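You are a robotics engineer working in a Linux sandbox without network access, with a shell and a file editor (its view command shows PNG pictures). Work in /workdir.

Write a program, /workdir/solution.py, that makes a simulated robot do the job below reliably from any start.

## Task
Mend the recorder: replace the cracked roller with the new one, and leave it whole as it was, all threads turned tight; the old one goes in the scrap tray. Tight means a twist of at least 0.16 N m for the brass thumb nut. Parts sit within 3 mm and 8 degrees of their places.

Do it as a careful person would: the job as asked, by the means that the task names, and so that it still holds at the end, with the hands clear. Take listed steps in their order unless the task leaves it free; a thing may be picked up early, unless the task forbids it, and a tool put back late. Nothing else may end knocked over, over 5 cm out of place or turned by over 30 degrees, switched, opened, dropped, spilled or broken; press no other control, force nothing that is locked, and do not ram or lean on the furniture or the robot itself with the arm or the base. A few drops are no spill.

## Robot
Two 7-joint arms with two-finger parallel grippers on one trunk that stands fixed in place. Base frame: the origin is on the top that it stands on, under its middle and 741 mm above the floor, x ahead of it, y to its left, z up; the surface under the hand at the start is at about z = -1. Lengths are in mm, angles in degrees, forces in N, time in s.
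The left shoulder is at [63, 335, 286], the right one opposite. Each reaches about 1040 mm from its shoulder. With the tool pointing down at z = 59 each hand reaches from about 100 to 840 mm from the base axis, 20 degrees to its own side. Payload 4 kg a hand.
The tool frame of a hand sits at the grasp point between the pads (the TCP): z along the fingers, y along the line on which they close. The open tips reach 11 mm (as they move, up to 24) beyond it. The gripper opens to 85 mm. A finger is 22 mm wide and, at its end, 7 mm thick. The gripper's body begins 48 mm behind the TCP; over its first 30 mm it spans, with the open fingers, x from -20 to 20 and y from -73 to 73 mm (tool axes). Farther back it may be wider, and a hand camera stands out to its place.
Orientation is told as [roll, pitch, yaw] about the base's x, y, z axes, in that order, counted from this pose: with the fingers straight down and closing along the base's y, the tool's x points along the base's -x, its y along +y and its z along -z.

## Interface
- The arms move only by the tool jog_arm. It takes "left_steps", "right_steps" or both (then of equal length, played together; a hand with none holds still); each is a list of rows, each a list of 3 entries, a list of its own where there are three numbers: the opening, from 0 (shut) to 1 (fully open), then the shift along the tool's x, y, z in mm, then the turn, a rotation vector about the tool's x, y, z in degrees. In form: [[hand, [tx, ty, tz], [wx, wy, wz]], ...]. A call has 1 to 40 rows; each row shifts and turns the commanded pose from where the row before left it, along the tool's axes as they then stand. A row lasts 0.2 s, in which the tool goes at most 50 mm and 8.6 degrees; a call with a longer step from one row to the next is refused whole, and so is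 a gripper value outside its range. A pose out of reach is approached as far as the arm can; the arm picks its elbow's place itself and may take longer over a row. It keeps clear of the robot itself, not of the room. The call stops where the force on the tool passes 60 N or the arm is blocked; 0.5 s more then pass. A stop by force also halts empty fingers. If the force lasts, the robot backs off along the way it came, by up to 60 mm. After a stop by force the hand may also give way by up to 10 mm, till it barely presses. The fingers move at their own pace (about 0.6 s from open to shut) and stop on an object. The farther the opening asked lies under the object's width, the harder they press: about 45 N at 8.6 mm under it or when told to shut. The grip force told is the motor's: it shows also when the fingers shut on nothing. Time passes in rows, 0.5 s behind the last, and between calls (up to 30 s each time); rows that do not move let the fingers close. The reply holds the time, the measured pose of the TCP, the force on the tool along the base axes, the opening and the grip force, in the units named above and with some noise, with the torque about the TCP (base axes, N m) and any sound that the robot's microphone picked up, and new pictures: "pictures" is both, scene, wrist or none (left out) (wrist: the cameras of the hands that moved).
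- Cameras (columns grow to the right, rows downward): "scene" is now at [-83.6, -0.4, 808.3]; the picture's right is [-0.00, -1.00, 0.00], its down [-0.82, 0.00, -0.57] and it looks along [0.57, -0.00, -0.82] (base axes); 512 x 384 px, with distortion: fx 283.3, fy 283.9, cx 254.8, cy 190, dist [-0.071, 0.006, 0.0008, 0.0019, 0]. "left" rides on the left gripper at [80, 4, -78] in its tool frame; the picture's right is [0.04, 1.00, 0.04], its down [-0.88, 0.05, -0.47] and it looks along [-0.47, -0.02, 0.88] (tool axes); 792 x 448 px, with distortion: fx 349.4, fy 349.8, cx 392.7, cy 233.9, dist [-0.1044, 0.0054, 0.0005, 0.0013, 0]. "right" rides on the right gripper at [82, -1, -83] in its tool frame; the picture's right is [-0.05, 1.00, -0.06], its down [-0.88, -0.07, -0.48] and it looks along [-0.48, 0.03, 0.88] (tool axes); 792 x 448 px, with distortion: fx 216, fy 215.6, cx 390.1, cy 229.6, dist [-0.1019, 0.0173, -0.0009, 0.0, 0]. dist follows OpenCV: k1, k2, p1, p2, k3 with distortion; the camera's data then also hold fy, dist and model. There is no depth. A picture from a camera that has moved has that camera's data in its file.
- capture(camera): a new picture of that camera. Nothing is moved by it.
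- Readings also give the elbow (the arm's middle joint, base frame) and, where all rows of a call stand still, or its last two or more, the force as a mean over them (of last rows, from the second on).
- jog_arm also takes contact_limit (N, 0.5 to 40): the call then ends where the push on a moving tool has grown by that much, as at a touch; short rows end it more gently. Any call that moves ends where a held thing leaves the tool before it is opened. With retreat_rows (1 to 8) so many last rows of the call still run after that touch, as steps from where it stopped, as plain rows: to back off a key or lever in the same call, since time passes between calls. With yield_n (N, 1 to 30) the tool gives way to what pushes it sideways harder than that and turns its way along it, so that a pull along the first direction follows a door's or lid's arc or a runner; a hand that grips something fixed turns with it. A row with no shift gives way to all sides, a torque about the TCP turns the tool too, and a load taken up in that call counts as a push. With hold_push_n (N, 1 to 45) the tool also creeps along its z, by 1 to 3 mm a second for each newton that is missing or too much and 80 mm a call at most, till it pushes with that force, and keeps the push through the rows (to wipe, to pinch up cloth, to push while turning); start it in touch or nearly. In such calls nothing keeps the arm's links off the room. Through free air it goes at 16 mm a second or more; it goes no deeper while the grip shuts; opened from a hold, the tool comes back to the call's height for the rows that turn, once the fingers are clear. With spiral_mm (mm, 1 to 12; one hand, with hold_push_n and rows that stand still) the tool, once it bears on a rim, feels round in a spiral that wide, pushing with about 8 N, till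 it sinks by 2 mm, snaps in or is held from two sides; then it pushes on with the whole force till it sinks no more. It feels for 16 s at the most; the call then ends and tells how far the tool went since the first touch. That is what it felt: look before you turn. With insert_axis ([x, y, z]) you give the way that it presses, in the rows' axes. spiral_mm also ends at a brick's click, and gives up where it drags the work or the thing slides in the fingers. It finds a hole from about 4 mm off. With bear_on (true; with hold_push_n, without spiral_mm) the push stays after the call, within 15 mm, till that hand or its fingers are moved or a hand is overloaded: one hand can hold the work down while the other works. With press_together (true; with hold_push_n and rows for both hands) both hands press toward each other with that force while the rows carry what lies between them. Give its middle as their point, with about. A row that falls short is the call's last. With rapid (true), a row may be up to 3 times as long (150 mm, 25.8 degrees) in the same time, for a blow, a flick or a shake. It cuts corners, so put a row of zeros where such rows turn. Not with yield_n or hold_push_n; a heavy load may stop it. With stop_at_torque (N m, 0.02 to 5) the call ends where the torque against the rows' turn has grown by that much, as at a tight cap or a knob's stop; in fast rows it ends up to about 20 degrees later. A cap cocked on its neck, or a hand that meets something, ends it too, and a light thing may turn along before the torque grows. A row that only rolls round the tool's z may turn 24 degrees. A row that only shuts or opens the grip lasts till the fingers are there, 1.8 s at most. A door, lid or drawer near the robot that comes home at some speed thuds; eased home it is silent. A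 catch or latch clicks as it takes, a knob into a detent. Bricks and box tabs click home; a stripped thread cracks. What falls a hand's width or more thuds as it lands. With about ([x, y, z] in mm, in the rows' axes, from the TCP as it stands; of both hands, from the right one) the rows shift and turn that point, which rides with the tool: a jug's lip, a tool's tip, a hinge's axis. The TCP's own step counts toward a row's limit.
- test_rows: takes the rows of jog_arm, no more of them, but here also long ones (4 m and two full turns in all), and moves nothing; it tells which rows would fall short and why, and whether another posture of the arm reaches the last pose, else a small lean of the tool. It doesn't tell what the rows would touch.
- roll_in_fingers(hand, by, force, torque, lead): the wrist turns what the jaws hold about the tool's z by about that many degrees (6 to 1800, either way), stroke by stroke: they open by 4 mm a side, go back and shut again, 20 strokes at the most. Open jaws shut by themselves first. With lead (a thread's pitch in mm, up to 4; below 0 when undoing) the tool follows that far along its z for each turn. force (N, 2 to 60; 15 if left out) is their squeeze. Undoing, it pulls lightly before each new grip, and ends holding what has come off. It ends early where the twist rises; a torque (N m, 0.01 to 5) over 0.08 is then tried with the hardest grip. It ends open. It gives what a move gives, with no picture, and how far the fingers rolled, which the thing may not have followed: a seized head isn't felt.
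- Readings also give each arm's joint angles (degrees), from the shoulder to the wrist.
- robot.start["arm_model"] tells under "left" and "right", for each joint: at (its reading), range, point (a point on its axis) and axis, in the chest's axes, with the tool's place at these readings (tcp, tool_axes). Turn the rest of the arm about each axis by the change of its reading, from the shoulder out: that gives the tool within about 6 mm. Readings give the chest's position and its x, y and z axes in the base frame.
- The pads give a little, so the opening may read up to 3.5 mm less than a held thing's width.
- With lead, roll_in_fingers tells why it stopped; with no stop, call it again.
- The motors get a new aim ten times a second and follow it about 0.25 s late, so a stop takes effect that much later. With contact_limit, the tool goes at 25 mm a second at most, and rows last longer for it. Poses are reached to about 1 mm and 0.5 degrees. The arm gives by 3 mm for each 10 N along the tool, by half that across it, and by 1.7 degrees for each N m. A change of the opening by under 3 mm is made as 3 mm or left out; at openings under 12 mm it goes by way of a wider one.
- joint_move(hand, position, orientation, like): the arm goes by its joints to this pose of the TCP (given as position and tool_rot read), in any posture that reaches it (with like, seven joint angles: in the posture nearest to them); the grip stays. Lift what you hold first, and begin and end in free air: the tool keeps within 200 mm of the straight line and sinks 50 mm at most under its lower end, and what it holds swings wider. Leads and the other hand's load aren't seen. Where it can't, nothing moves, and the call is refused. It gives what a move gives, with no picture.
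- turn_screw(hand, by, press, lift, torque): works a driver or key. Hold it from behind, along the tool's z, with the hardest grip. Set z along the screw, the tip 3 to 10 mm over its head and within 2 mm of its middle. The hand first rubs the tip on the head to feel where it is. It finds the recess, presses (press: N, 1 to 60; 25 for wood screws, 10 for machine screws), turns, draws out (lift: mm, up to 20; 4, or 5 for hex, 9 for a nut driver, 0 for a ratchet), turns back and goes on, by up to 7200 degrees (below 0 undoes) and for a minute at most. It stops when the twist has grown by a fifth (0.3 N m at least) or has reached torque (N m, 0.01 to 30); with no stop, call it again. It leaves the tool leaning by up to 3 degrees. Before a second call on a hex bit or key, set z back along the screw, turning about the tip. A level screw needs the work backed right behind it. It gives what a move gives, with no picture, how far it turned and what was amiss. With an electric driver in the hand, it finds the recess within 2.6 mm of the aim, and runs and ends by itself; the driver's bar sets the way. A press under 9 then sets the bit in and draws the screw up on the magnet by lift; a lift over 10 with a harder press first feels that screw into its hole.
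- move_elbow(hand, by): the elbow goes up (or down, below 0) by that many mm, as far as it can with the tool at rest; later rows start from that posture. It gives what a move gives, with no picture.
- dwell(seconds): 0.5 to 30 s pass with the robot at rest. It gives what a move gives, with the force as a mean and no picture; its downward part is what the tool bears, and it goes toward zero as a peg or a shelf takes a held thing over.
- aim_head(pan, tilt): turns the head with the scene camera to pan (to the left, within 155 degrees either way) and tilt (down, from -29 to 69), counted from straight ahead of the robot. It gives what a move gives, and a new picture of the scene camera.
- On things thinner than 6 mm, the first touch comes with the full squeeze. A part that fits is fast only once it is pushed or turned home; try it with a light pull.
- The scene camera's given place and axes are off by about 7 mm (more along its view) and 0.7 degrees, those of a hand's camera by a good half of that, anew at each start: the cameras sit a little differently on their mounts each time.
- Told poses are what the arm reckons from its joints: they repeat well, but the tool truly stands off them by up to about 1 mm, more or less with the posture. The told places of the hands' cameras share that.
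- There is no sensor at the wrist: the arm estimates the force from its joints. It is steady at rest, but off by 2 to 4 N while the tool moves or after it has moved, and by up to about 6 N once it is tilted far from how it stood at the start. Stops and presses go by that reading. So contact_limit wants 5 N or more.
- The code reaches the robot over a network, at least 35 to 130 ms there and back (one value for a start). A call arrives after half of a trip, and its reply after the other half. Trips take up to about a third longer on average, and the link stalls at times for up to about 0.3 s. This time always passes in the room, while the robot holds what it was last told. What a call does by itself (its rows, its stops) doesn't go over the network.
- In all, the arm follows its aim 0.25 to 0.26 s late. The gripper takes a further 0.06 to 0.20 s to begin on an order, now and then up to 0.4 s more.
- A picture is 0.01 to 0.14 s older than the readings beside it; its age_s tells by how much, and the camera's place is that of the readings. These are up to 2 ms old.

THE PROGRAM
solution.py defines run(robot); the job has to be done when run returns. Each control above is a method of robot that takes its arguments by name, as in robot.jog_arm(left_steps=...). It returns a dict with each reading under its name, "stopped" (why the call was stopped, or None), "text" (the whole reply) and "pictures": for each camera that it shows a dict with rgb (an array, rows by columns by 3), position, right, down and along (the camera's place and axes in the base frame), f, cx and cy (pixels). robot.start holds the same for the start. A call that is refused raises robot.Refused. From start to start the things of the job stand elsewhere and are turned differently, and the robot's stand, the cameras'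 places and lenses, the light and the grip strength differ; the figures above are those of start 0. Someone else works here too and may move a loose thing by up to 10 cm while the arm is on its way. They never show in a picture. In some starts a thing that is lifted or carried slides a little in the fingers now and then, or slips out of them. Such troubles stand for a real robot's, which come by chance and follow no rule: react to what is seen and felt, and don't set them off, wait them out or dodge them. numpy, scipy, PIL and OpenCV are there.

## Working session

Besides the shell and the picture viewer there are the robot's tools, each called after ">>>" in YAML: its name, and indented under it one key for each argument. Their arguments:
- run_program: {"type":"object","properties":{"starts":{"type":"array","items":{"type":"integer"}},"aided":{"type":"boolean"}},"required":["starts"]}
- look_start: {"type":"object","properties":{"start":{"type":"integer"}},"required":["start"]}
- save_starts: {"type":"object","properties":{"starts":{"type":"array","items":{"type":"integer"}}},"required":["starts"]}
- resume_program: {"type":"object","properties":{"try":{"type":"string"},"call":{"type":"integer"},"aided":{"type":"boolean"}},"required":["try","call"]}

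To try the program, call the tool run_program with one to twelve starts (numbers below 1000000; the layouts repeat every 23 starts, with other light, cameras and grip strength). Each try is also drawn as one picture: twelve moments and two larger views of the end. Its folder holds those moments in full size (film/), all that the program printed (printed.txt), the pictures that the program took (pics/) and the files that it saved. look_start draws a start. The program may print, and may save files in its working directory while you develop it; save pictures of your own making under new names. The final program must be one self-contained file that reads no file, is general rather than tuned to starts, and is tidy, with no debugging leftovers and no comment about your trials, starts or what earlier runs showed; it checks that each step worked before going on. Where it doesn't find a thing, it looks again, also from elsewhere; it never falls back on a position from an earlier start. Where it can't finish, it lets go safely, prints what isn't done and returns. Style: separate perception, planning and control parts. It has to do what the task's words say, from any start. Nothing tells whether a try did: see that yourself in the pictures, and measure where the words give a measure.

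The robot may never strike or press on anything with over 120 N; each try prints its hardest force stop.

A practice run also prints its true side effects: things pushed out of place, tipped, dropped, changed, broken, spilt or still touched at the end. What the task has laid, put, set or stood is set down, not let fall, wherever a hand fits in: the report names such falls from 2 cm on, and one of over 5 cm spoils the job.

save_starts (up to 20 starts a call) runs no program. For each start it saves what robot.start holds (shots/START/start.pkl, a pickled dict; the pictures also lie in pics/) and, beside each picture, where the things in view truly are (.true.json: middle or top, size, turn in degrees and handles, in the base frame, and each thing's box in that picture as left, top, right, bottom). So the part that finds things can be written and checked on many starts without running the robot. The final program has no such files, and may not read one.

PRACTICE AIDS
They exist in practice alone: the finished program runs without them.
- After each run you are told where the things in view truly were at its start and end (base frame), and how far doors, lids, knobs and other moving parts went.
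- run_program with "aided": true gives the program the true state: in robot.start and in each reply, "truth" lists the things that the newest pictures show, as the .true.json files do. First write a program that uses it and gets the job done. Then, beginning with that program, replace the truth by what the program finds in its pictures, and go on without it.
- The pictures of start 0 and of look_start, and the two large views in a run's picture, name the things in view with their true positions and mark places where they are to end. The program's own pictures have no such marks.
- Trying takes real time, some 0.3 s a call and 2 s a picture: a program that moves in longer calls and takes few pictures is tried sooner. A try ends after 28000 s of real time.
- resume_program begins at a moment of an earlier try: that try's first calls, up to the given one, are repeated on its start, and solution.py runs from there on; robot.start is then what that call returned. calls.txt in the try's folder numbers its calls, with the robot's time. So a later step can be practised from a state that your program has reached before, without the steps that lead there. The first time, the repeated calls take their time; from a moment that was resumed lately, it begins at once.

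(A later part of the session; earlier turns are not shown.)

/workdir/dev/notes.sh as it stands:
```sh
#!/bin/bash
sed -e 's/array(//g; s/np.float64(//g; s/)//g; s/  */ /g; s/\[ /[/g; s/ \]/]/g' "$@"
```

>>> run_program:
  starts: [0,1,3,6,7,10,11,13,15,16,19,21]
  aided: true

```text
start 0: the program ran to its end; ended at 1069 s after 600 calls; force stops 0; side effects: none; picture: runs/030_start0/film.png
truly, at the start (base frame, mm): new roller middle [497.0, -197.0, 16.0], turned -45.0 degrees; head cover middle [579.0, -16.0, 100.0], turned 97.0 degrees; brass thumb nut middle [586.0, -68.0, 126.0], turned 97.0 degrees; brass thumb nut middle [573.0, 36.0, 126.0], turned 97.0 degrees; reel scrap top [483.0, -296.0, 14.0], turned 156.0 degrees; recorder leaflet middle [209.0, -10.0, 124.0], turned 92.0 degrees; reel tape recorder middle [522.0, -23.0, 70.0], turned 97.0 degrees; scrap tray middle [483.0, -296.0, 21.0], turned 156.0 degrees; tour t-shirt middle [275.0, -465.0, 34.0], its own corners (two of the hem, then the upper outer ends) [[255.0, -403.0, 0.0], [298.0, -457.0, 0.0], [255.0, -569.0, 0.0], [234.0, -485.0, 0.0]], the middle of its top edge [251.0, -478.0, 75.0], 17% lying open; recorder project board middle [535.0, 1.0, 11.0], turned 85.0 degrees
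truly, at the end (base frame, mm): head cover middle [579.0, -17.0, 100.0], turned 97.0 degrees; brass thumb nut middle [586.0, -69.0, 126.0], turned 5.0 degrees; brass thumb nut middle [573.0, 35.0, 126.0], turned -2.0 degrees; cracked roller middle [485.0, -294.0, 20.0], turned 64.0 degrees; reel scrap top [483.0, -296.0, 14.0], turned 156.0 degrees; orange patch plug middle [426.0, 452.0, 6.0], turned -14.0 degrees; red patch plug middle [465.0, 448.0, 6.0], turned -176.0 degrees; orange patch plug middle [390.0, 455.0, 6.0], turned -172.0 degrees; tour t-shirt middle [275.0, -465.0, 34.0], its own corners (two of the hem, then the upper outer ends) [[255.0, -403.0, 0.0], [298.0, -457.0, 0.0], [255.0, -569.0, 0.0], [234.0, -485.0, 0.0]], the middle of its top edge [251.0, -478.0, 75.0], 17% lying open; red patch plug middle [501.0, 445.0, 6.0], turned -37.0 degrees; orange patch lead middle [417.0, 563.0, 2.0]; red patch lead middle [492.0, 556.0, 2.0]; scrap tray middle [483.0, -296.0, 21.0], turned 156.0 degrees

start 1: the program ran to its end; ended at 1138 s after 749 calls; force stops 0; side effects: none; picture: runs/030_start1/film.png
truly, at the start (base frame, mm): new roller middle [624.0, 73.0, 10.0], turned -53.0 degrees; head cover middle [550.0, 172.0, 95.0], turned 86.0 degrees; brass thumb nut middle [546.0, 120.0, 121.0], turned 86.0 degrees; brass thumb nut middle [554.0, 225.0, 121.0], turned 86.0 degrees; reel scrap top [527.0, -148.0, 9.0], turned -150.0 degrees; recorder leaflet middle [221.0, 318.0, 121.0], turned 89.0 degrees; reel tape recorder middle [492.0, 177.0, 64.0], turned 86.0 degrees; recorder project board middle [509.0, 168.0, 6.0], turned 86.0 degrees; scrap tray middle [527.0, -148.0, 16.0], turned -150.0 degrees;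 tour t-shirt middle [256.0, -301.0, 28.0], its own corners (two of the hem, then the upper outer ends) [[236.0, -239.0, -5.0], [279.0, -293.0, -5.0], [237.0, -406.0, -5.0], [215.0, -322.0, -6.0]], the middle of its top edge [233.0, -315.0, 70.0], 17% lying open
truly, at the end (base frame, mm): head cover middle [551.0, 172.0, 95.0], turned 85.0 degrees; brass thumb nut middle [546.0, 120.0, 121.0], turned 76.0 degrees; brass thumb nut middle [555.0, 225.0, 121.0], turned 77.0 degrees; cracked roller middle [528.0, -152.0, 15.0], turned 14.0 degrees; reel scrap top [528.0, -149.0, 9.0], turned -150.0 degrees; recorder leaflet middle [221.0, 318.0, 121.0], turned 89.0 degrees; red patch plug middle [475.0, 573.0, 0.0], turned -13.0 degrees; red patch plug middle [411.0, 614.0, 0.0], turned 167.0 degrees; tour t-shirt middle [256.0, -301.0, 28.0], its own corners (two of the hem, then the upper outer ends) [[236.0, -239.0, -5.0], [279.0, -293.0, -5.0], [237.0, -406.0, -5.0], [215.0, -322.0, -6.0]], the middle of its top edge [233.0, -315.0, 70.0], 17% lying open; orange patch plug middle [394.0, 617.0, 0.0], turned 7.0 degrees; orange patch plug middle [316.0, 592.0, 0.0], turned -175.0 degrees; reel tape recorder middle [493.0, 177.0, 64.0], turned 85.0 degrees

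start 3: the program crashed; ended at 93 s after 57 calls; force stops 0; side effects: none; picture: runs/030_start3/film.png
truly, at the start (base frame, mm): new roller middle [566.0, -196.0, 22.0], turned 40.0 degrees; head cover middle [576.0, 57.0, 101.0], turned 103.0 degrees; brass thumb nut middle [588.0, 5.0, 127.0], turned 103.0 degrees; brass thumb nut middle [563.0, 108.0, 127.0], turned 103.0 degrees; reel scrap top [472.0, -212.0, 15.0], turned -80.0 degrees; reel tape recorder middle [519.0, 43.0, 70.0], turned 103.0 degrees; recorder leaflet middle [256.0, 39.0, 129.0], turned 87.0 degrees; recorder project board middle [541.0, 25.0, 11.0], turned 92.0 degrees; scrap tray middle [472.0, -212.0, 22.0], turned -80.0 degrees
truly, at the end (base frame, mm): new roller middle [566.0, -196.0, 22.0], turned 40.0 degrees; head cover middle [576.0, 56.0, 101.0], turned 103.0 degrees; brass thumb nut middle [588.0, 5.0, 127.0], turned 103.0 degrees; brass thumb nut middle [563.0, 108.0, 127.0], turned 103.0 degrees; reel scrap top [472.0, -212.0, 15.0], turned -80.0 degrees; tour t-shirt middle [342.0, -469.0, 34.0], its own corners (two of the hem, then the upper outer ends) [[315.0, -410.0, 1.0], [364.0, -459.0, 1.0], [335.0, -575.0, 1.0], [304.0, -495.0, 0.0]], the middle of its top edge [321.0, -486.0, 76.0], 17% lying open; red patch plug middle [488.0, 465.0, 6.0], turned -11.0 degrees; red patch plug middle [393.0, 513.0, 6.0], turned 164.0 degrees; orange patch plug middle [355.0, 465.0, 6.0], turned 5.0 degrees; orange patch plug middle [303.0, 483.0, 6.0], turned 144.0 degrees; orange patch lead middle [358.0, 575.0, 2.0]; red patch lead middle [480.0, 588.0, 2.0]; scrap tray middle [472.0, -212.0, 22.0], turned -80.0 degrees
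Traceback (most recent call last):
  File "solution.py", line 1233, in run
    repair.mend()
    ~~~~~~~~~~~^^
  File "solution.py", line 1195, in mend
    self.unscrew(nut)
    ~~~~~~~~~~~~^^^^^
  File "solution.py", line 1007, in unscrew
    if not self.pick(hand, nut, self.bench.seat_grasp(nut)):
           ~~~~~~~~~^^^^^^^^^^^^^^^^^^^^^^^^^^^^^^^^^^^^^^^
  File "solution.py", line 932, in pick
    self.travel(hand, above.raised(12))
    ~~~~~~~~~~~^^^^^^^^^^^^^^^^^^^^^^^^
  File "solution.py", line 766, in travel
    if hand.held_width or min(self.bench.room(stage, hand.opening) for stage in way) < 10:
                          ~~~^^^^^^^^^^^^^^^^^^^^^^^^^^^^^^^^^^^^^^^^^^^^^^^^^^^^^^^
  File "solution.py", line 766, in <genexpr>
    if hand.held_width or min(self.bench.room(stage, hand.opening) for stage in way) < 10:
                              ~~~~~~~~~~~~~~~^^^^^^^^^^^^^^^^^^^^^
  File "solution.py", line 518, in room
    return self.gaps(hand_outline(pose, opening), but).min()
           ~~~~~~~~~^^^^^^^^^^^^^^^^^^^^^^^^^^^^^^^^^^
  File "solution.py", line 514, in gaps
    return np.min([solid.gaps(points) for solid in self.solids(but)], 0)
                   ~~~~~~~~~~^^^^^^^^
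  File "solution.py", line 463, in gaps
    local = self.frame.to_local(points)
            ^^^^^^^^^^^^^^^^^^^
AttributeError: 'NoneType' object has no attribute 'to_local'

start 6: the program ran to its end; ended at 1104 s after 594 calls; force stops 0; side effects: none; picture: runs/030_start6/film.png
truly, at the start (base frame, mm): new roller middle [645.0, -80.0, 11.0], turned -36.0 degrees; head cover middle [558.0, -38.0, 96.0], turned 79.0 degrees; brass thumb nut middle [548.0, -90.0, 122.0], turned 79.0 degrees; brass thumb nut middle [568.0, 14.0, 122.0], turned 79.0 degrees; reel scrap top [512.0, -338.0, 11.0], turned -175.0 degrees; reel tape recorder middle [501.0, -27.0, 65.0], turned 79.0 degrees; recorder project board middle [524.0, -38.0, 6.0], turned 85.0 degrees; recorder leaflet middle [207.0, -27.0, 120.0], turned 100.0 degrees; scrap tray middle [512.0, -339.0, 18.0], turned -175.0 degrees; tour t-shirt middle [262.0, -503.0, 29.0], its own corners (two of the hem, then the upper outer ends) [[243.0, -441.0, -5.0], [286.0, -495.0, -5.0], [242.0, -607.0, -4.0], [221.0, -523.0, -5.0]], the middle of its top edge [239.0, -516.0, 71.0], 17% lying open
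truly, at the end (base frame, mm): head cover middle [558.0, -38.0, 96.0], turned 80.0 degrees; brass thumb nut middle [548.0, -90.0, 122.0], turned 121.0 degrees; brass thumb nut middle [568.0, 14.0, 122.0], turned 114.0 degrees; cracked roller middle [513.0, -338.0, 17.0], turned 59.0 degrees; reel scrap top [513.0, -339.0, 11.0], turned -174.0 degrees; orange patch plug middle [417.0, 413.0, 1.0], turned -12.0 degrees; red patch plug middle [456.0, 410.0, 1.0], turned -124.0 degrees; orange patch plug middle [381.0, 417.0, 1.0], turned -174.0 degrees; red patch plug middle [490.0, 416.0, 1.0], turned -175.0 degrees; tour t-shirt middle [262.0, -503.0, 29.0], its own corners (two of the hem, then the upper outer ends) [[243.0, -441.0, -5.0], [286.0, -495.0, -5.0], [242.0, -607.0, -4.0], [221.0, -523.0, -5.0]], the middle of its top edge [239.0, -516.0, 71.0], 17% lying open; orange patch lead middle [408.0, 525.0, -3.0]; scrap tray middle [513.0, -340.0, 18.0], turned -174.0 degrees; red patch lead middle [475.0, 523.0, -3.0]

start 7: the program ran to its end; ended at 756 s after 435 calls; force stops 0; side effects: none; picture: runs/030_start7/film.png
truly, at the start (base frame, mm): new roller middle [592.0, -146.0, 14.0], turned 19.0 degrees; head cover middle [548.0, 161.0, 101.0], turned 102.0 degrees; brass thumb nut middle [560.0, 108.0, 128.0], turned 102.0 degrees; brass thumb nut middle [536.0, 214.0, 128.0], turned 102.0 degrees; reel scrap top [445.0, -123.0, 12.0], turned 37.0 degrees; reel tape recorder middle [489.0, 149.0, 70.0], turned 102.0 degrees; recorder leaflet middle [203.0, 31.0, 120.0], turned 94.0 degrees; scrap tray middle [445.0, -123.0, 19.0], turned 37.0 degrees; recorder project board middle [501.0, 134.0, 9.0], turned 96.0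 degrees; tour t-shirt middle [336.0, -373.0, 31.0], its own corners (two of the hem, then the upper outer ends) [[305.0, -316.0, -2.0], [357.0, -361.0, -2.0], [337.0, -479.0, -2.0], [300.0, -401.0, -3.0]], the middle of its top edge [316.0, -391.0, 73.0], 17% lying open
truly, at the end (base frame, mm): new roller middle [626.0, -47.0, 14.0], turned 66.0 degrees; roller spacer middle [373.0, 385.0, 12.0], turned 70.0 degrees; head cover middle [450.0, 377.0, 29.0], turned 103.0 degrees; roller cap middle [560.0, 449.0, 13.0], turned 101.0 degrees; brass thumb nut middle [527.0, 414.0, 15.0], turned -4.0 degrees; brass thumb nut middle [569.0, 391.0, 15.0], turned -11.0 degrees; cracked roller middle [446.0, -124.0, 18.0], turned 10.0 degrees; reel scrap top [446.0, -124.0, 12.0], turned 37.0 degrees; scrap tray middle [446.0, -124.0, 19.0], turned 37.0 degrees; reel tape recorder middle [489.0, 148.0, 70.0], turned 102.0 degrees; recorder project board middle [501.0, 134.0, 9.0], turned 96.0 degrees; red patch plug middle [360.0, 553.0, 3.0], turned -46.0 degrees; red patch plug middle [346.0, 560.0, 3.0], turned -64.0 degrees; orange patch plug middle [307.0, 555.0, 3.0], turned -3.0 degrees; orange patch plug middle [271.0, 552.0, 3.0], turned -160.0 degrees; recorder leaflet middle [203.0, 31.0, 120.0], turned 94.0 degrees
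Not done: Trouble('the new roller cannot be picked up')

start 10: the program ran to its end; ended at 1033 s after 590 calls; force stops 0; side effects: none; picture: runs/030_start10/film.png
truly, at the start (base frame, mm): new roller middle [568.0, -303.0, 11.0], turned 84.0 degrees; head cover middle [572.0, -14.0, 97.0], turned 85.0 degrees; brass thumb nut middle [567.0, -68.0, 124.0], turned 85.0 degrees; brass thumb nut middle [577.0, 39.0, 124.0], turned 85.0 degrees; reel scrap top [434.0, -224.0, 9.0], turned -163.0 degrees; reel tape recorder middle [513.0, -9.0, 66.0], turned 85.0 degrees; recorder project board middle [516.0, -15.0, 7.0], turned 88.0 degrees; recorder leaflet middle [206.0, 56.0, 120.0], turned 81.0 degrees; scrap tray middle [434.0, -224.0, 16.0], turned -163.0 degrees
truly, at the end (base frame, mm): head cover middle [573.0, -14.0, 97.0], turned 84.0 degrees; brass thumb nut middle [568.0, -68.0, 124.0], turned 18.0 degrees; brass thumb nut middle [578.0, 39.0, 124.0], turned 19.0 degrees; cracked roller middle [434.0, -224.0, 15.0], turned 77.0 degrees; reel scrap top [434.0, -224.0, 9.0], turned -163.0 degrees; red patch plug middle [424.0, 427.0, 1.0], turned -178.0 degrees; red patch plug middle [459.0, 426.0, 1.0], turned -16.0 degrees; tour t-shirt middle [281.0, -494.0, 29.0], its own corners (two of the hem, then the upper outer ends) [[258.0, -433.0, -4.0], [304.0, -485.0, -4.0], [266.0, -599.0, -4.0], [241.0, -517.0, -5.0]], the middle of its top edge [258.0, -509.0, 71.0], 17% lying open; orange patch plug middle [346.0, 429.0, 1.0], turned 1.0 degrees; orange patch plug middle [355.0, 390.0, 1.0], turned 166.0 degrees; orange patch lead middle [378.0, 513.0, -3.0]; red patch lead middle [446.0, 537.0, -3.0]; scrap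 tray middle [434.0, -224.0, 16.0], turned -163.0 degrees

start 11: the program ran to its end; ended at 1037 s after 591 calls; force stops 0; side effects: none; picture: runs/030_start11/film.png
truly, at the start (base frame, mm): new roller middle [562.0, -203.0, 14.0], turned -9.0 degrees; head cover middle [566.0, -30.0, 101.0], turned 86.0 degrees; brass thumb nut middle [562.0, -84.0, 128.0], turned 86.0 degrees; brass thumb nut middle [569.0, 25.0, 128.0], turned 86.0 degrees; reel scrap top [435.0, -296.0, 12.0], turned -164.0 degrees; recorder leaflet middle [198.0, 8.0, 122.0], turned 97.0 degrees; reel tape recorder middle [505.0, -26.0, 70.0], turned 86.0 degrees; scrap tray middle [435.0, -296.0, 18.0], turned -164.0 degrees; recorder project board middle [514.0, -21.0, 9.0], turned 86.0 degrees; tour t-shirt middle [264.0, -492.0, 31.0], its own corners (two of the hem, then the upper outer ends) [[244.0, -430.0, -2.0], [287.0, -484.0, -2.0], [246.0, -596.0, -2.0], [224.0, -513.0, -3.0]], the middle of its top edge [241.0, -506.0, 73.0], 17% lying open
truly, at the end (base frame, mm): head cover middle [566.0, -28.0, 101.0], turned 86.0 degrees; brass thumb nut middle [562.0, -83.0, 128.0], turned 113.0 degrees; brass thumb nut middle [569.0, 26.0, 128.0], turned 128.0 degrees; cracked roller middle [436.0, -295.0, 17.0], turned 66.0 degrees; reel scrap top [435.0, -296.0, 12.0], turned -164.0 degrees; red patch plug middle [435.0, 424.0, 3.0], turned -176.0 degrees; orange patch plug middle [396.0, 427.0, 3.0], turned -12.0 degrees; red patch plug middle [471.0, 422.0, 3.0], turned -32.0 degrees; orange patch plug middle [361.0, 429.0, 3.0], turned -173.0 degrees; tour t-shirt middle [264.0, -492.0, 31.0], its own corners (two of the hem, then the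 upper outer ends) [[244.0, -430.0, -2.0], [287.0, -484.0, -2.0], [246.0, -596.0, -2.0], [224.0, -513.0, -3.0]], the middle of its top edge [241.0, -506.0, 73.0], 17% lying open; red patch lead middle [461.0, 534.0, -1.0]; orange patch lead middle [385.0, 539.0, -1.0]; scrap tray middle [435.0, -296.0, 18.0], turned -164.0 degrees

start 13: the program ran to its end; ended at 594 s after 309 calls; force stops 0; side effects: reel roller worn is still touched; picture: runs/030_start13/film.png
truly, at the start (base frame, mm): new roller middle [627.0, -152.0, 14.0], turned -44.0 degrees; head cover middle [552.0, 78.0, 97.0], turned 94.0 degrees; brass thumb nut middle [556.0, 26.0, 123.0], turned 94.0 degrees; brass thumb nut middle [548.0, 130.0, 123.0], turned 94.0 degrees; reel scrap top [606.0, -256.0, 12.0], turned 158.0 degrees; scrap tray middle [606.0, -256.0, 19.0], turned 158.0 degrees; reel tape recorder middle [495.0, 73.0, 67.0], turned 94.0 degrees; tour t-shirt middle [345.0, -446.0, 32.0], its own corners (two of the hem, then the upper outer ends) [[315.0, -388.0, -1.0], [367.0, -434.0, -1.0], [344.0, -552.0, -1.0], [309.0, -474.0, -2.0]], the middle of its top edge [325.0, -463.0, 74.0], 17% lying open; recorder leaflet middle [200.0, -19.0, 121.0], turned 89.0 degrees; recorder project board middle [517.0, 59.0, 9.0], turned 95.0 degrees
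truly, at the end (base frame, mm): new roller middle [627.0, -152.0, 14.0], turned -44.0 degrees; roller spacer middle [542.0, 334.0, 12.0], turned 64.0 degrees; head cover middle [508.0, -150.0, 28.0], turned 94.0 degrees; roller cap middle [606.0, 318.0, 13.0], turned 90.0 degrees; brass thumb nut middle [513.0, 299.0, 15.0], turned -19.0 degrees; brass thumb nut middle [566.0, 291.0, 15.0], turned -23.0 degrees; cracked roller middle [332.0, -8.0, 3.0], turned 110.0 degrees; reel scrap top [606.0, -256.0, 12.0], turned 158.0 degrees; recorder leaflet middle [200.0, -19.0, 121.0], turned 89.0 degrees; reel tape recorder middle [494.0, 74.0, 67.0], turned 94.0 degrees; recorder project board middle [516.0, 59.0, 9.0], turned 95.0 degrees; scrap tray middle [606.0, -256.0, 19.0], turned 158.0 degrees; red patch plug middle [399.0, 474.0, 4.0], turned -147.0 degrees; red patch plug middle [410.0, 522.0, 4.0], turned -122.0 degrees; orange patch plug middle [327.0, 485.0, 4.0], turned 5.0 degrees; orange patch plug middle [292.0, 481.0, 4.0], turned -160.0 degrees
Not done: Trouble('no ground')

start 15: the program ran to its end; ended at 120 s after 82 calls; force stops 0; side effects: none; picture: runs/030_start15/film.png
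truly, at the start (base frame, mm): new roller middle [634.0, -91.0, 17.0], turned -167.0 degrees; head cover middle [517.0, -5.0, 104.0], turned 87.0 degrees; brass thumb nut middle [514.0, -59.0, 130.0], turned 87.0 degrees; brass thumb nut middle [520.0, 48.0, 130.0], turned 87.0 degrees; reel scrap top [435.0, -219.0, 15.0], turned 174.0 degrees; scrap tray middle [435.0, -219.0, 22.0], turned 174.0 degrees; recorder leaflet middle [214.0, -32.0, 129.0], turned 93.0 degrees; reel tape recorder middle [457.0, -2.0, 72.0], turned 87.0 degrees; recorder project board middle [500.0, 0.0, 12.0], turned 88.0 degrees; tour t-shirt middle [263.0, -478.0, 34.0], its own corners (two of the hem, then the upper outer ends) [[241.0, -417.0, 1.0], [286.0, -470.0, 1.0], [248.0, -583.0, 1.0], [223.0, -501.0, 0.0]], the middle of its top edge [241.0, -493.0, 76.0], 17% lying open
truly, at the end (base frame, mm): new roller middle [634.0, -91.0, 17.0], turned -167.0 degrees; head cover middle [517.0, -5.0, 104.0], turned 87.0 degrees; brass thumb nut middle [514.0, -59.0, 130.0], turned 87.0 degrees; brass thumb nut middle [520.0, 48.0, 130.0], turned 87.0 degrees; reel scrap top [435.0, -219.0, 15.0], turned 174.0 degrees; recorder leaflet middle [214.0, -32.0, 129.0], turned 93.0 degrees; reel tape recorder middle [457.0, -2.0, 72.0], turned 87.0 degrees; recorder project board middle [500.0, 0.0, 12.0], turned 88.0 degrees; scrap tray middle [435.0, -219.0, 22.0], turned 174.0 degrees; tour t-shirt middle [263.0, -478.0, 34.0], its own corners (two of the hem, then the upper outer ends) [[241.0, -417.0, 1.0], [286.0, -470.0, 1.0], [248.0, -583.0, 1.0], [223.0, -501.0, 0.0]], the middle of its top edge [241.0, -493.0, 76.0], 17% lying open
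Not done: Trouble('the new roller is nowhere to be seen')

start 16: the program ran to its end; ended at 533 s after 278 calls; force stops 0; side effects: none; picture: runs/030_start16/film.png
truly, at the start (base frame, mm): new roller middle [563.0, -330.0, 17.0], turned 103.0 degrees; head cover middle [540.0, -42.0, 104.0], turned 87.0 degrees; brass thumb nut middle [537.0, -98.0, 131.0], turned 87.0 degrees; brass thumb nut middle [542.0, 13.0, 131.0], turned 87.0 degrees; reel scrap top [443.0, -301.0, 12.0], turned 41.0 degrees; reel tape recorder middle [478.0, -39.0, 71.0], turned 87.0 degrees; scrap tray middle [443.0, -301.0, 19.0], turned 41.0 degrees; recorder project board middle [514.0, -53.0, 9.0], turned 93.0 degrees; tour t-shirt middle [318.0, -549.0, 31.0], its own corners (two of the hem, then the upper outer ends) [[291.0, -490.0, -2.0], [340.0, -538.0, -2.0], [312.0, -655.0, -2.0], [280.0, -575.0, -3.0]], the middle of its top edge [297.0, -565.0, 73.0], 17% lying open; recorder leaflet middle [182.0, 35.0, 122.0], turned 90.0 degrees
truly, at the end (base frame, mm): new roller middle [563.0, -330.0, 17.0], turned 103.0 degrees; roller spacer middle [523.0, 191.0, 12.0], turned 68.0 degrees; head cover middle [585.0, 191.0, 29.0], turned 87.0 degrees; roller cap middle [511.0, -353.0, 14.0], turned 88.0 degrees; brass thumb nut middle [458.0, 218.0, 15.0], turned 57.0 degrees; brass thumb nut middle [509.0, 207.0, 15.0], turned 46.0 degrees; cracked roller middle [543.0, -25.0, 94.0], turned 87.0 degrees; reel scrap top [443.0, -301.0, 12.0], turned 41.0 degrees; red patch plug middle [412.0, 361.0, 3.0], turned 153.0 degrees; red patch plug middle [418.0, 392.0, 8.0], turned -2.0 degrees; orange patch plug middle [352.0, 353.0, 3.0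], turned -143.0 degrees; orange patch plug middle [299.0, 348.0, 3.0], turned -165.0 degrees; red patch lead middle [435.0, 469.0, 0.0]; reel tape recorder middle [478.0, -40.0, 71.0], turned 87.0 degrees; recorder project board middle [514.0, -53.0, 9.0], turned 93.0 degrees; orange patch lead middle [325.0, 459.0, -1.0]
Not done: Lost()

start 19: the program ran to its end; ended at 647 s after 400 calls; force stops 0; side effects: none; picture: runs/030_start19/film.png
truly, at the start (base frame, mm): new roller middle [627.0, -78.0, 14.0], turned 95.0 degrees; head cover middle [575.0, 143.0, 100.0], turned 78.0 degrees; brass thumb nut middle [564.0, 91.0, 127.0], turned 78.0 degrees; brass thumb nut middle [586.0, 196.0, 127.0], turned 78.0 degrees; reel scrap top [548.0, -159.0, 15.0], turned 160.0 degrees; recorder leaflet middle [199.0, 44.0, 126.0], turned 88.0 degrees; reel tape recorder middle [517.0, 156.0, 69.0], turned 78.0 degrees; scrap tray middle [548.0, -159.0, 22.0], turned 160.0 degrees; tour t-shirt middle [288.0, -328.0, 32.0], its own corners (two of the hem, then the upper outer ends) [[267.0, -266.0, -1.0], [311.0, -320.0, -1.0], [269.0, -432.0, -1.0], [247.0, -349.0, -2.0]], the middle of its top edge [265.0, -342.0, 74.0], 17% lying open
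truly, at the end (base frame, mm): new roller middle [536.0, 87.0, 86.0], turned 160.0 degrees; roller spacer middle [494.0, -59.0, 13.0], turned 41.0 degrees; head cover middle [651.0, 363.0, 29.0], turned 78.0 degrees; roller cap middle [567.0, 443.0, 14.0], turned 77.0 degrees; brass thumb nut middle [531.0, 410.0, 15.0], turned 54.0 degrees; brass thumb nut middle [580.0, 397.0, 15.0], turned 37.0 degrees; cracked roller middle [551.0, -163.0, 21.0], turned -7.0 degrees; reel scrap top [549.0, -159.0, 15.0], turned 160.0 degrees; reel tape recorder middle [517.0, 156.0, 69.0], turned 78.0 degrees; recorder project board middle [540.0, 142.0, 10.0], turned 86.0 degrees; scrap tray middle [549.0, -160.0, 22.0], turned 160.0 degrees; recorder leaflet middle [199.0, 44.0, 126.0], turned 88.0 degrees; tour t-shirt middle [288.0, -328.0, 32.0], its own corners (two of the hem, then the upper outer ends) [[267.0, -266.0, -1.0], [311.0, -320.0, -1.0], [269.0, -432.0, -1.0], [247.0, -349.0, -2.0]], the middle of its top edge [265.0, -342.0, 74.0], 17% lying open
Not done: Lost()

start 21: the program ran to its end; ended at 1063 s after 603 calls; force stops 0; side effects: none; picture: runs/030_start21/film.png
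truly, at the start (base frame, mm): new roller middle [623.0, -225.0, 9.0], turned -40.0 degrees; head cover middle [534.0, -48.0, 98.0], turned 95.0 degrees; brass thumb nut middle [538.0, -102.0, 125.0], turned 95.0 degrees; brass thumb nut middle [529.0, 7.0, 125.0], turned 95.0 degrees; reel scrap top [433.0, -315.0, 8.0], turned 95.0 degrees; recorder leaflet middle [207.0, 60.0, 119.0], turned 92.0 degrees; reel tape recorder middle [473.0, -53.0, 66.0], turned 95.0 degrees; recorder project board middle [507.0, -31.0, 5.0], turned 88.0 degrees; scrap tray middle [433.0, -315.0, 14.0], turned 95.0 degrees; tour t-shirt middle [270.0, -509.0, 27.0], its own corners (two of the hem, then the upper outer ends) [[248.0, -448.0, -7.0], [293.0, -500.0, -7.0], [255.0, -614.0, -7.0], [230.0, -532.0, -7.0]], the middle of its top edge [248.0, -524.0, 68.0], 17% lying open
truly, at the end (base frame, mm): head cover middle [534.0, -47.0, 98.0], turned 95.0 degrees; brass thumb nut middle [539.0, -102.0, 125.0], turned 105.0 degrees; brass thumb nut middle [530.0, 7.0, 125.0], turned 129.0 degrees; cracked roller middle [436.0, -314.0, 13.0], turned 76.0 degrees; reel scrap top [433.0, -315.0, 8.0], turned 95.0 degrees; red patch plug middle [417.0, 451.0, -1.0], turned -29.0 degrees; red patch plug middle [426.0, 385.0, -1.0], turned -74.0 degrees; tour t-shirt middle [270.0, -509.0, 27.0], its own corners (two of the hem, then the upper outer ends) [[248.0, -448.0, -7.0], [293.0, -500.0, -7.0], [255.0, -614.0, -7.0], [230.0, -532.0, -7.0]], the middle of its top edge [248.0, -524.0, 68.0], 17% lying open; scrap tray middle [433.0, -315.0, 14.0], turned 95.0 degrees; orange patch plug middle [365.0, 363.0, -1.0], turned -18.0 degrees; red patch lead middle [510.0, 475.0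, -5.0]; orange patch lead middle [347.0, 479.0, -5.0]; orange patch plug middle [315.0, 377.0, -1.0], turned 3.0 degrees
```

```bash
cd /workdir && dev/notes.sh runs/030_start0/notes.txt | tail -62 | cut -c1-220
```

```text
360 627 touching spacer l w 14.8 ([-1.18, -0.18, 22.7], 0
365 632 follow left [579.76 -16.83 119.4] 97.19 0.997 ([582., 214., 49.], 97.0 [522.0, -24.0, 70.0] [-0.01 0.09 0.]
365 632 seated spacer ([0.61, -0.41, 0.56], 0
370 638 found cap one [0.09 0.39] two ([-0.31, 0.53, -0.93], -1.0 0 [-0.14 -0.33 0.07] [-0.05 0.17 0.12] 0.05 1.0 0.05
378 646 picked cap l w 18.5 ([0.18, 0.06, 22.2], 0
384 653 over the post cap l w 18.5 ([-0.32, -0.1 , 22.4], 0
386 657 put on cap True [0.01 0.09 0.46]
387 657 gap seen cap 0.32145673461603796 ([-0.57, -0.87, -0.03], [-0.13, 0.15, -0.05], 0.16, 1.0, 0.15
388 657 touching cap l w 18.5 ([-0.58, 0.08, 22.2], 0
401 671 ! press_cap>bear heard: snap
401 671 press cap True [0.6 0.1 31.6]
407 677 follow left [579.63 -16.83 119.4] 97.13 0.997 ([582., 214., 49.], 97.0 [522.0, -24.0, 70.0] [-0.13 0. 0.]
407 677 seated cap ([-0.28, -0.42, 0.38], 0
412 684 found cover one [-0.12 -0.04] two ([-0.12, -0.04, 0.29], -0.0 0
420 694 picked cover l w 44.8 ([0.19, 0.12, 21.7], 0
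424 698 over the post cover l w 44.8 ([0.16, -0.27, 22.9], 0
426 708 put on cover True [0.07 0.03 -0.41]
427 708 gap seen cover 0.12430052155457996 ([-0.57, -0.87, -0.03], [-0.13, 0.15, -0.05], 0.16, 1.0, 0.15
428 708 touching cover l w 44.8 ([0.11, 0.64, 22.4], 0
432 715 follow left [579.65 -16.95 119.4] 97.13 0.997 ([579., -17., 120.], 97.0 [522.0, -24.0, 70.0] [0.02 -0.12 0.]
432 715 seated cover ([-0.65, -0.05, 0.6], 0
432 715 == left nut
438 722 found left nut one [0.52 -0.22] two ([0.19, -0.15, -0.92], -0.9 0 [-0.31 -0.09 -0.24] [0.1 -0.04 -0.15] 0.09 1.0 -1.32
445 730 picked left nut l w 22.4 ([-0.79, 0.26, 21.5], 0
452 741 over the post left nut l w 22.4 ([-1.06, -0.08, 21.], 0
454 745 put on left nut True [0.64 -0.7 4.4]
455 745 gap seen left nut inf ([-0.9 , -0.02, -0.4], [0.3 , -0.11, 0.04], 0.18, 1.0, -0.05
456 745 touching left nut l w 22.4 ([-1.09, -0.25, 21.51], 0
458 752 ! screw_on>put_on the left tool went since the first touch: [-0.7, 1.7, -4.7]
458 752 ! screw_on>put_on stopped in row 5 (left hand: it sank and bears again, or is held from two sides
460 755 spiral left nut True [-0.06 1.5 -0.4]
463 766 nut True z 150.6 F [0. -0.9 -1.4] T 0.1 ez 530.9 q [-49.9 117.3]
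469 780 nut 1 z 150.7 F [-0.6 -0.9 -1.4] T 0.04 ez 491.2 q [-67.2 108.6]
474 793 nut 2 z 149.7 F [-0.7 1.5 -0.8] T 0.13 ez 494.0 q [-65.5 109.5]
481 809 nut 3 z 149.0 F [0.7 -1.2 -1.6] T 0.15 ez 493.1 q [-65.5 109.6]
487 824 nut 4 z 147.7 F [-5.1 3.3 -0.2] T 0.05 ez 492.1 q [-65.8 109.6]
493 838 nut 5 z 146.5 F [-1.3 1.8 -0.7] T 0.01 ez 509.9 q [-58.8 111.6]
498 852 nut 6 z 146.8 F [0.5 -0.7 -1.] T 0.01 ez 491.0 q [-65.8 109.7]
503 865 nut 7 z 147.2 F [2.2 -1. -0.1] T 0.1 ez 486.9 q [-67.7 108.5]
510 876 twists left nut [0.31 0.46 0.17 0.35] 4
510 876 nut end z 146.2 F [-0.9 -0.8 -0.1] T 0.35 ez 518.0 q [59.6 -95.]
516 890 follow left [579.58 -16.46 119.4] 97.13 0.997 ([579., -17., 120.], 97.0 [522.0, -24.0, 70.0] [-0.06 0.5 0.]
516 890 seated left nut ([-0.1 , -0.4 , 0.43], 0
516 890 == right nut
522 898 found right nut one [-0.07 -0.56] two ([-0.39, -0.37, -1.], -1.0 0 [-0.47 -0.07 -0.22] [0.1 -0.04 -0.1] 0.1 1.0 -1.24
531 907 picked right nut l w 21.6 ([-0.18, 0.35, 20.4], 0
536 915 over the post right nut l w 21.6 ([-0.54, -0.01, 20.], 0
538 919 put on right nut True [-0.07 0.11 -0.]
539 919 gap seen right nut 0.23781581375185706 ([-0.69, -0.11, -0.26], [0.11, -0.01, -0.08], 0.12, 1.0, -1.52
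540 919 touching right nut l w 21.6 ([-0.82, -0.17, 20.], 0
543 931 nut True z 150.2 F [-0.3 -1.5 -0.8] T 0.01 ez 488.1 q [-41.9 125.5]
549 946 nut 1 z 150.5 F [-0.5 -2.3 -0.5] T 0.09 ez 478.9 q [-47.1 124.]
555 960 nut 2 z 149.3 F [-1.2 -3. -1.] T 0.2 ez 477.0 q [-49.3 123.9]
560 974 nut 3 z 148.3 F [1.7 -3.6 -0.2] T 0.03 ez 480.1 q [-47.3 124.3]
564 987 nut 4 z 148.8 F [0.6 -2.3 -0.4] T 0.06 ez 480.0 q [-47.1 123.5]
570 1002 nut 5 z 147.4 F [-1.3 -0.7 -1.3] T 0.1 ez 480.1 q [-47.1 123.6]
576 1016 nut 6 z 146.8 F [2.7 -1.9 -0.8] T -0.15 ez 478.1 q [-47. 123.7]
581 1030 nut 7 z 146.6 F [1.9 -0.8 -1.3] T -0.06 ez 480.0 q [-47. 123.8]
592 1044 twists right nut [0.14 0.03 0.13 0.24 0.4 0.31 0.2] 7
592 1044 nut end z 147.3 F [0.8 0.1 0.3] T 0.2 ez 480.2 q [51.3 -94.1]
598 1063 follow left [579.49 -16.7 119.4] 97.06 0.997 ([579., -17., 120.], 97.0 [522.0, -24.0, 70.0] [-0.1 -0.25 0.]
598 1063 seated right nut ([0.08, -0.44, 0.43], 0
```

View /workdir/runs/030_start0/film.png

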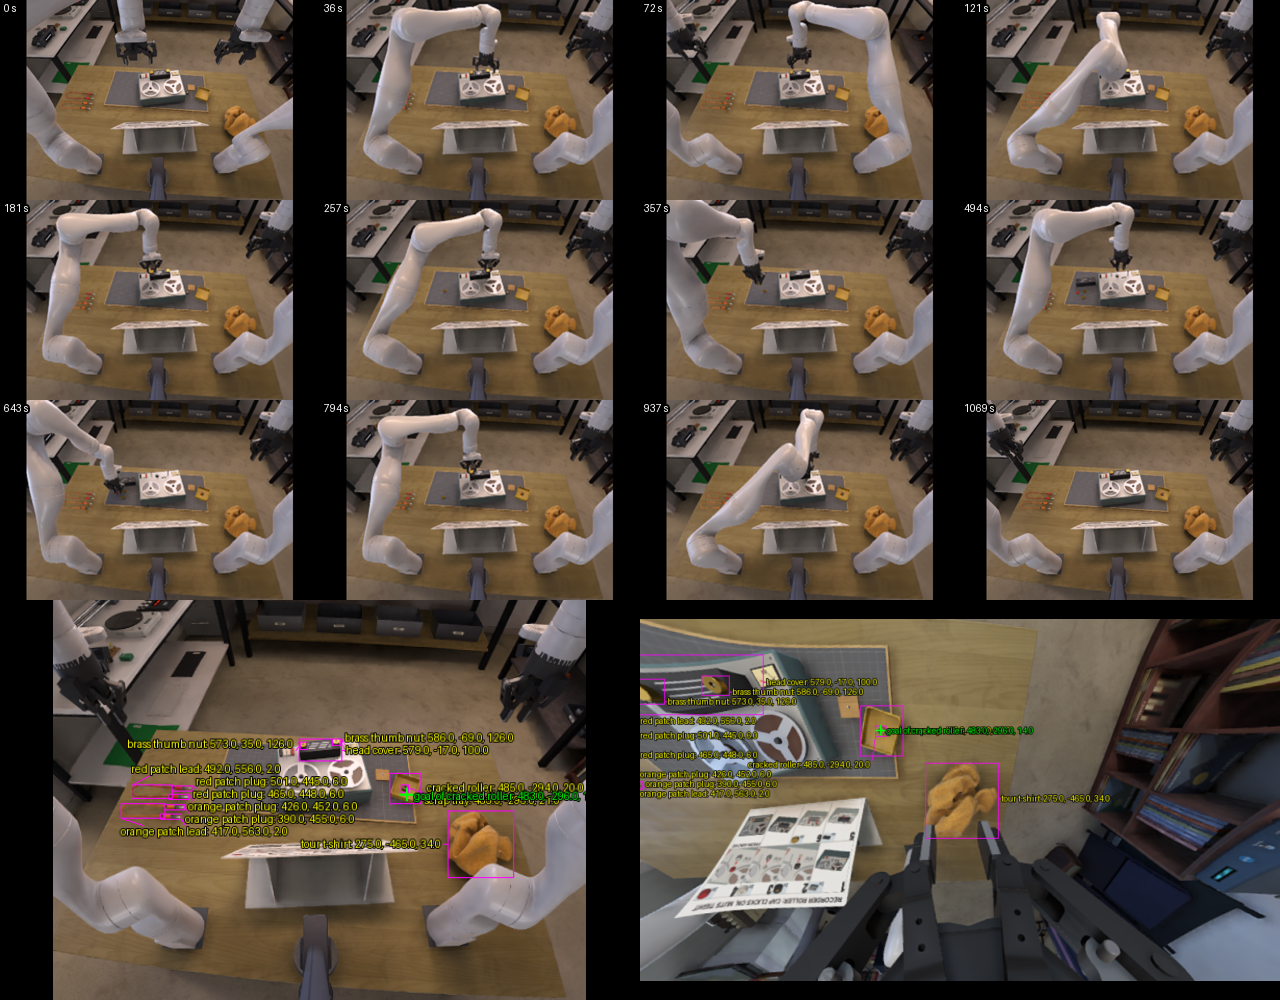

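```bash
cd /workdir && for s in 16 19; do echo "=== $s"; dev/notes.sh runs/030_start$s/notes.txt | grep -v ' nut [0-9]' | tail -14 | cut -c1-200; tail -14 runs/030_start$s/trace.txt | cut -c1-290; done
```

```text
=== 16
208 423 == pull cap
224 455 hold cap [-0.3 0.45 2.08]
239 472 ! pull_cap>bear heard: pop
239 472 pull cap True right [2.02 0.03 7.5]
245 480 pulled cap r w 19.6 ([-4.2 , -0.31, 20.31], 0
247 485 ! pull_cap>set_elbow right hand out of reach, approached as far as the arm can: row 1
250 490 over the mat cap r w 19.6 ([-4.32, -0.6 , 20.73], 0
253 496 set down cap [-1.07 0.22 -0.26]
259 510 follow left [539.95 -43.26 124.1] 86.93 1.059 ([585., 191., 50.], 87.0 [478.0, -40.0, 71.0] [0.26 0.11 0.]
271 524 picked spacer l w 15.6 ([-0.62, -0.26, 21.8], 0
274 529 ! park>set_down>travel>move heard: thud
274 529 ! park>set_down>travel>move stopped in row 8 (left hand: the held thing left the tool
274 529 FAILED ['run', 'mend', 'park', 'set_down', 'travel', 'move', 'jog', 'note']
278 532 == end
265 517.8 take_off>pick>settle>move l [542.7, -25.5, 136.8] [-0.5, 0.0, -152.9] F [0.4, 1.4, -0.5] T -0.03 w 26.0 0.1 q [29, 49, -15, 64, 12, 68, -71] ez 563 
266 518.8 take_off>pick>settle>move l [542.7, -26.2, 136.8] [0.0, -0.3, -152.9] F [1.0, 1.3, -0.1] T -0.09 w 26.0 0.1 q [29, 49, -15, 65, 12, 68, -71] ez 564 
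267 520.3 take_off>pick>feel_to l [542.0, -25.5, 124.8] [-0.1, -0.3, -152.9] F [0.1, 2.1, 0.9] T 0.01 w 26.0 0.0 q [29, 50, -15, 66, 12, 66, -71] ez 560 
268 521.3 take_off>pick>settle>move l [543.4, -25.7, 126.5] [0.2, 0.1, -152.9] F [-0.1, 1.2, -0.2] T -0.15 w 26.0 0.0 q [29, 49, -15, 66, 12, 66, -71] ez 562 
269 522.4 take_off>pick>settle>move l [542.6, -24.8, 125.8] [0.2, 0.1, -152.9] F [0.1, 1.2, 0.4] T -0.05 w 26.0 0.0 q [29, 49, -15, 67, 12, 66, -71] ez 563 
270 523.8 take_off>pick>seize>grip l [542.6, -24.9, 125.8] [0.2, 0.1, -152.9] F [-0.1, 1.5, 0.3] T -0.09 w 15.6 26.6 q [29, 49, -15, 66, 12, 66, -71] ez 563 
271 523.8 take_off>pick>held>snap>look capture {'camera': 'left'}
272 525.6 take_off>lift_off>feel_to l [542.8, -24.9, 144.4] [0.3, 0.2, -152.9] F [-0.1, 1.7, -1.8] T -0.32 w 15.6 26.2 q [29, 48, -15, 65, 12, 68, -71] ez 569 
273 527.1 park>set_down>travel>rise_to l [542.4, -24.5, 189.9] [0.2, 0.1, -153.0] F [-0.5, 1.1, -1.0] T -0.18 w 15.6 26.4 q [29, 46, -15, 61, 11, 74, -70] ez 581 
274 529.4 park>set_down>travel>move l [515.7, 237.5, 190.2] [0.2, 0.1, 172.6] F [0.5, 2.3, 1.1] T -0.06 w 10.4 0.0 q [-6, 30, -26, 92, 14, 61, -16] ez 652 ['heard: thud', 'stopped in row 8 (left hand): the held thing left the tool']
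275 529.4 post_mortem>look capture {'camera': 'left'}
276 529.4 post_mortem>look capture {'camera': 'right'}
277 532.3 post_mortem dwell {'seconds': 2}
278 532.3 post_mortem capture {'camera': 'scene'}
=== 19
350 588 found new roller one [0.16 0.21] two ([0.04, 0.25, 0.09], -0.4 0 [-0.4 0.05 0.24] [-0.2 0.12 0.45] 0.1 1.0 -1.33
356 594 picked new roller l w 22.4 ([-0.26, 0.81, 22.1], 0
361 600 over the post new roller l w 22.4 ([0.16, 0.44, 19.4], 1
363 607 put on new roller True [0.43 -0.57 -2.06]
364 607 gap seen new roller inf ([-0.59, 0.04, 0.19], [-0.45, 0.07, 0.1], 0.34, 1.0, -0.09
365 607 touching new roller l w 22.4 ([0.16, 0.44, 19.7], 0
371 615 over the mat new roller l w 22.4 ([0.04, 0.53, 20.1], 0
374 620 set down new roller [-0.49 -0.26 -1.7]
380 627 follow left [573.93 143.98 121.2] 78.12 1.022 ([651., 363., 49.], 78.0 [517.0, 156.0, 69.0] [0.09 -0.16 0.]
387 634 found new roller one [0.19 0.46] two ([0.21, 0.45, 0.68], 0.2 0 [-0.26 0.06 0.21] [-0.3 0.1 0.45] 0.08 1.0 -1.42
394 641 picked new roller l w 22.4 ([-0.08, -0.1 , 22.], 0
396 645 ! fit>put_on>travel>move stopped in row 8 (left hand: the held thing left the tool
396 645 FAILED ['run', 'mend', 'fit', 'put_on', 'travel', 'move', 'jog', 'note']
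400 647 == end
387 634.1 fit>put_on>fetch>take_loose>look capture {'camera': 'left'}
388 635.4 fit>put_on>fetch>take_loose>pick>grip l [447.8, -54.2, 70.4] [0.2, 0.0, 129.9] F [-0.8, 2.0, 1.3] T -0.17 w 33.6 0.1 q [30, 49, -27, 82, 25, 54, -13] ez 562 
389 636.4 fit>put_on>fetch>take_loose>pick>travel>move l [446.1, -54.6, 62.3] [0.2, 0.0, 129.9] F [0.7, 1.6, 2.7] T -0.02 w 33.6 0.1 q [30, 50, -27, 83, 25, 53, -14] ez 558 
390 637.4 fit>put_on>fetch>take_loose>pick>settle>move l [447.7, -55.1, 50.2] [0.2, 0.0, 129.9] F [-0.2, 0.6, 2.8] T -0.07 w 33.6 0.0 q [30, 51, -26, 83, 26, 52, -14] ez 552 
391 638.9 fit>put_on>fetch>take_loose>pick>feel_to l [448.0, -54.8, 35.6] [0.2, -0.1, 129.9] F [0.8, -0.4, 4.2] T -0.07 w 33.6 0.1 q [30, 52, -26, 84, 26, 50, -14] ez 545 
392 639.9 fit>put_on>fetch>take_loose>pick>settle>move l [446.9, -55.0, 35.9] [0.1, 0.0, 129.9] F [1.4, 0.1, 3.2] T -0.1 w 33.6 0.0 q [30, 52, -26, 84, 26, 50, -14] ez 545 
393 641.2 fit>put_on>fetch>take_loose>pick>seize>grip l [447.0, -55.1, 36.0] [0.1, 0.0, 129.9] F [2.1, -0.1, 2.9] T -0.09 w 22.4 26.3 q [30, 52, -26, 84, 26, 50, -14] ez 545 
394 641.2 fit>put_on>fetch>take_loose>pick>held>snap>look capture {'camera': 'left'}
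395 642.7 fit>put_on>travel>rise_to l [446.1, -55.3, 185.6] [0.0, 0.0, 129.9] F [0.8, 2.1, 0.5] T -0.09 w 22.0 27.0 q [29, 41, -29, 75, 20, 69, -10] ez 605 
396 644.6 fit>put_on>travel>move l [561.1, 130.6, 183.7] [0.0, -0.2, -171.2] F [2.3, -0.3, 1.4] T -0.07 w 16.8 0.1 q [13, 38, -15, 77, 10, 67, -38] ez 618 ['stopped in row 8 (left hand): the held thing left the tool']
397 644.6 post_mortem>look capture {'camera': 'left'}
398 644.6 post_mortem>look capture {'camera': 'right'}
399 647.4 post_mortem dwell {'seconds': 2}
400 647.4 post_mortem capture {'camera': 'scene'}
```

```bash
cd /workdir && for s in 7; do echo "=== $s"; dev/notes.sh runs/030_start$s/notes.txt | grep -v ' nut [0-9]' | tail -52 | head -30| cut -c1-200; done; for s in 13 15; do echo "=== $s"; dev/notes.sh runs/030_start$s/notes.txt | grep -v ' nut [0-9]' | tail -8 | cut -c1-200; done; grep -h twists runs/030*/notes.txt
```

```text
=== 7
185 359 over the mat right nut l w 23.0 ([0.58, -0.25, 19.8], 1
188 364 set down right nut [-0.47 -0.94 -0.38]
194 374 follow left [548.39 160.38 122.] 102.19 1.038 ([548., 161., 122.], 102.0 [489.0, 148.0, 70.0] [0.15 -0.11 0.]
202 385 picked cover l w 46.7 ([-1. , -0.39, 22.], 0
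207 393 over the mat cover l w 46.7 ([-1.18, 0.1 , 22.7], 0
210 397 set down cover [1.12 -0.46 -0.1]
216 406 follow left [548.39 160.38 122.] 102.19 1.038 ([450., 377., 49.], 103.0 [489.0, 148.0, 70.0] [0. 0. 0.]
216 406 spindle cap [16.86 2.45 -5.8]
216 406 seated cap ([-0.45, 0.77, 0.02], 0
216 406 == pull cap
233 437 hold cap [-0.14 -1.01 1.36]
251 455 ! pull_cap>bear heard: pop
251 455 pull cap True left [0.82 -0.37 7.5]
257 464 pulled cap l w 19.2 ([-4.86, -0.42, 20.22], 0
259 469 ! pull_cap>set_elbow left hand out of reach, approached as far as the arm can: row 1
262 473 over the mat cap l w 19.2 ([-4.92, 0.59, 20.44], 1
265 478 set down cap [0.37 -0.57 0.06]
271 490 follow left [548.54 160.3 122.] 102.13 1.038 ([450., 377., 49.], 103.0 [489.0, 148.0, 70.0] [0.15 -0.08 0.]
281 500 picked spacer l w 15.4 ([-0.03, 0.1 , 21.8], 0
286 507 over the mat spacer l w 15.4 ([-0.47, -0.35, 22.4], 0
289 512 set down spacer [0.56 -0.02 0.21]
295 518 follow left [548.78 160.35 122.] 102.13 1.038 ([450., 377., 49.], 103.0 [489.0, 148.0, 70.0] [0.24 0.05 0.]
295 518 == old
305 528 picked cracked roller l w 23.0 ([-0.06, -0.68, 21.2], 0
309 535 slabs ([445.26, -124.], 36.0 ([446.0, -123.0, 19.0], 37.0 [-246.45 -45.91]
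312 538 over the mat cracked roller l w 23.0 ([-0.94, -0.6 , 21.2], 0
315 543 set down cracked roller [0.34 -0.7 -0.22]
317 546 == new
324 557 found new roller one [-0.5 -0.7] two ([-0.95, -0.48, -1.94], -1.7 0 [-0.26 -0.06 0.] [-0.29 0.07 0.26] 0.08 1.0 -1.75
332 565 picked new roller r w 22.7 ([-0.07, -0.65, 21.1], 0
=== 13
281 549 set down spacer [0.19 -0.21 -1.15]
286 556 follow left [551.67 78.77 116.6] 94.58 0.988 ([508., -150., 47.], 94.0 [494.0, 74.0, 67.0] [0.12 0.12 0.]
286 556 == old
296 576 picked cracked roller r w 21.8 ([-0.63, 0.52, 21.1], 1
300 582 slabs ([332.7 , -7.47], 90.0 ([606.0, -256.0, 19.0], 158.0 [-245.21 -4.61]
303 586 over the mat cracked roller r w 21.8 ([-1.07, 0.25, 20.1], 1
305 591 FAILED ['run', 'mend', 'scrap_old_roller', 'set_down']
309 594 == end
=== 15
62 91 slabs ([434.86, -219.81], 174.0 ([435.0, -219.0, 22.0], 174.0 [-224.15 17.65]
66 98 slabs ([434.86, -219.81], 174.0 ([435.0, -219.0, 22.0], 174.0 [-224.15 17.65]
68 100 slabs ([434.86, -219.81], 174.0 ([435.0, -219.0, 22.0], 174.0 [-224.15 17.65]
72 107 slabs ([445.4, -223.6], 84.0 ([435.0, -219.0, 22.0], 174.0 [-224.15 17.65]
76 113 slabs ([445.4, -223.6], 84.0 ([435.0, -219.0, 22.0], 174.0 [-224.15 17.65]
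78 117 slabs ([445.4, -223.6], 84.0 ([435.0, -219.0, 22.0], 174.0 [-224.15 17.65]
78 117 FAILED ['run', 'mend', 'search']
82 120 == end
510 876 twists left nut [0.31 0.46 0.17 0.35] 4
592 1044 twists right nut [0.14 0.03 0.13 0.24 0.4  0.31 0.2 ] 7
580 896 twists left nut [ 0.01 -0.07  0.09  0.11  0.09  0.06 -0.06 -0.04  0.07  0.12 -0.03  0.16  0.38  0.28] 70
589 909 twists left nut [0.31 0.29 0.51 0.29] 4
733 1109 twists right nut [ 0.06 -0.05 -0.16 -0.02  0.07 -0.04 -0.08 -0.04  0.12 -0.14 -0.07 -0.07  0.23  0.28] 70
741 1120 twists right nut [0.43 0.36 0.24 0.28] 4
500 850 twists left nut [0.13 0.12 0.29 0.35 0.28 0.51] 6
582 1012 twists right nut [0.26 0.22 0.57 0.5 ] 4
501 853 twists left nut [0.53 0.51 0.45] 3
583 1017 twists right nut [0.65 0.54] 2
507 873 twists left nut [0.1  0.37 0.48 0.49] 4
595 1042 twists right nut [ 0.14 -0.19 -0.02 -0.05  0.12  0.49  0.39  0.47] 8
508 909 twists left nut [0.5  0.68] 2
586 1083 twists right nut [0.52 0.32 0.53] 3
```

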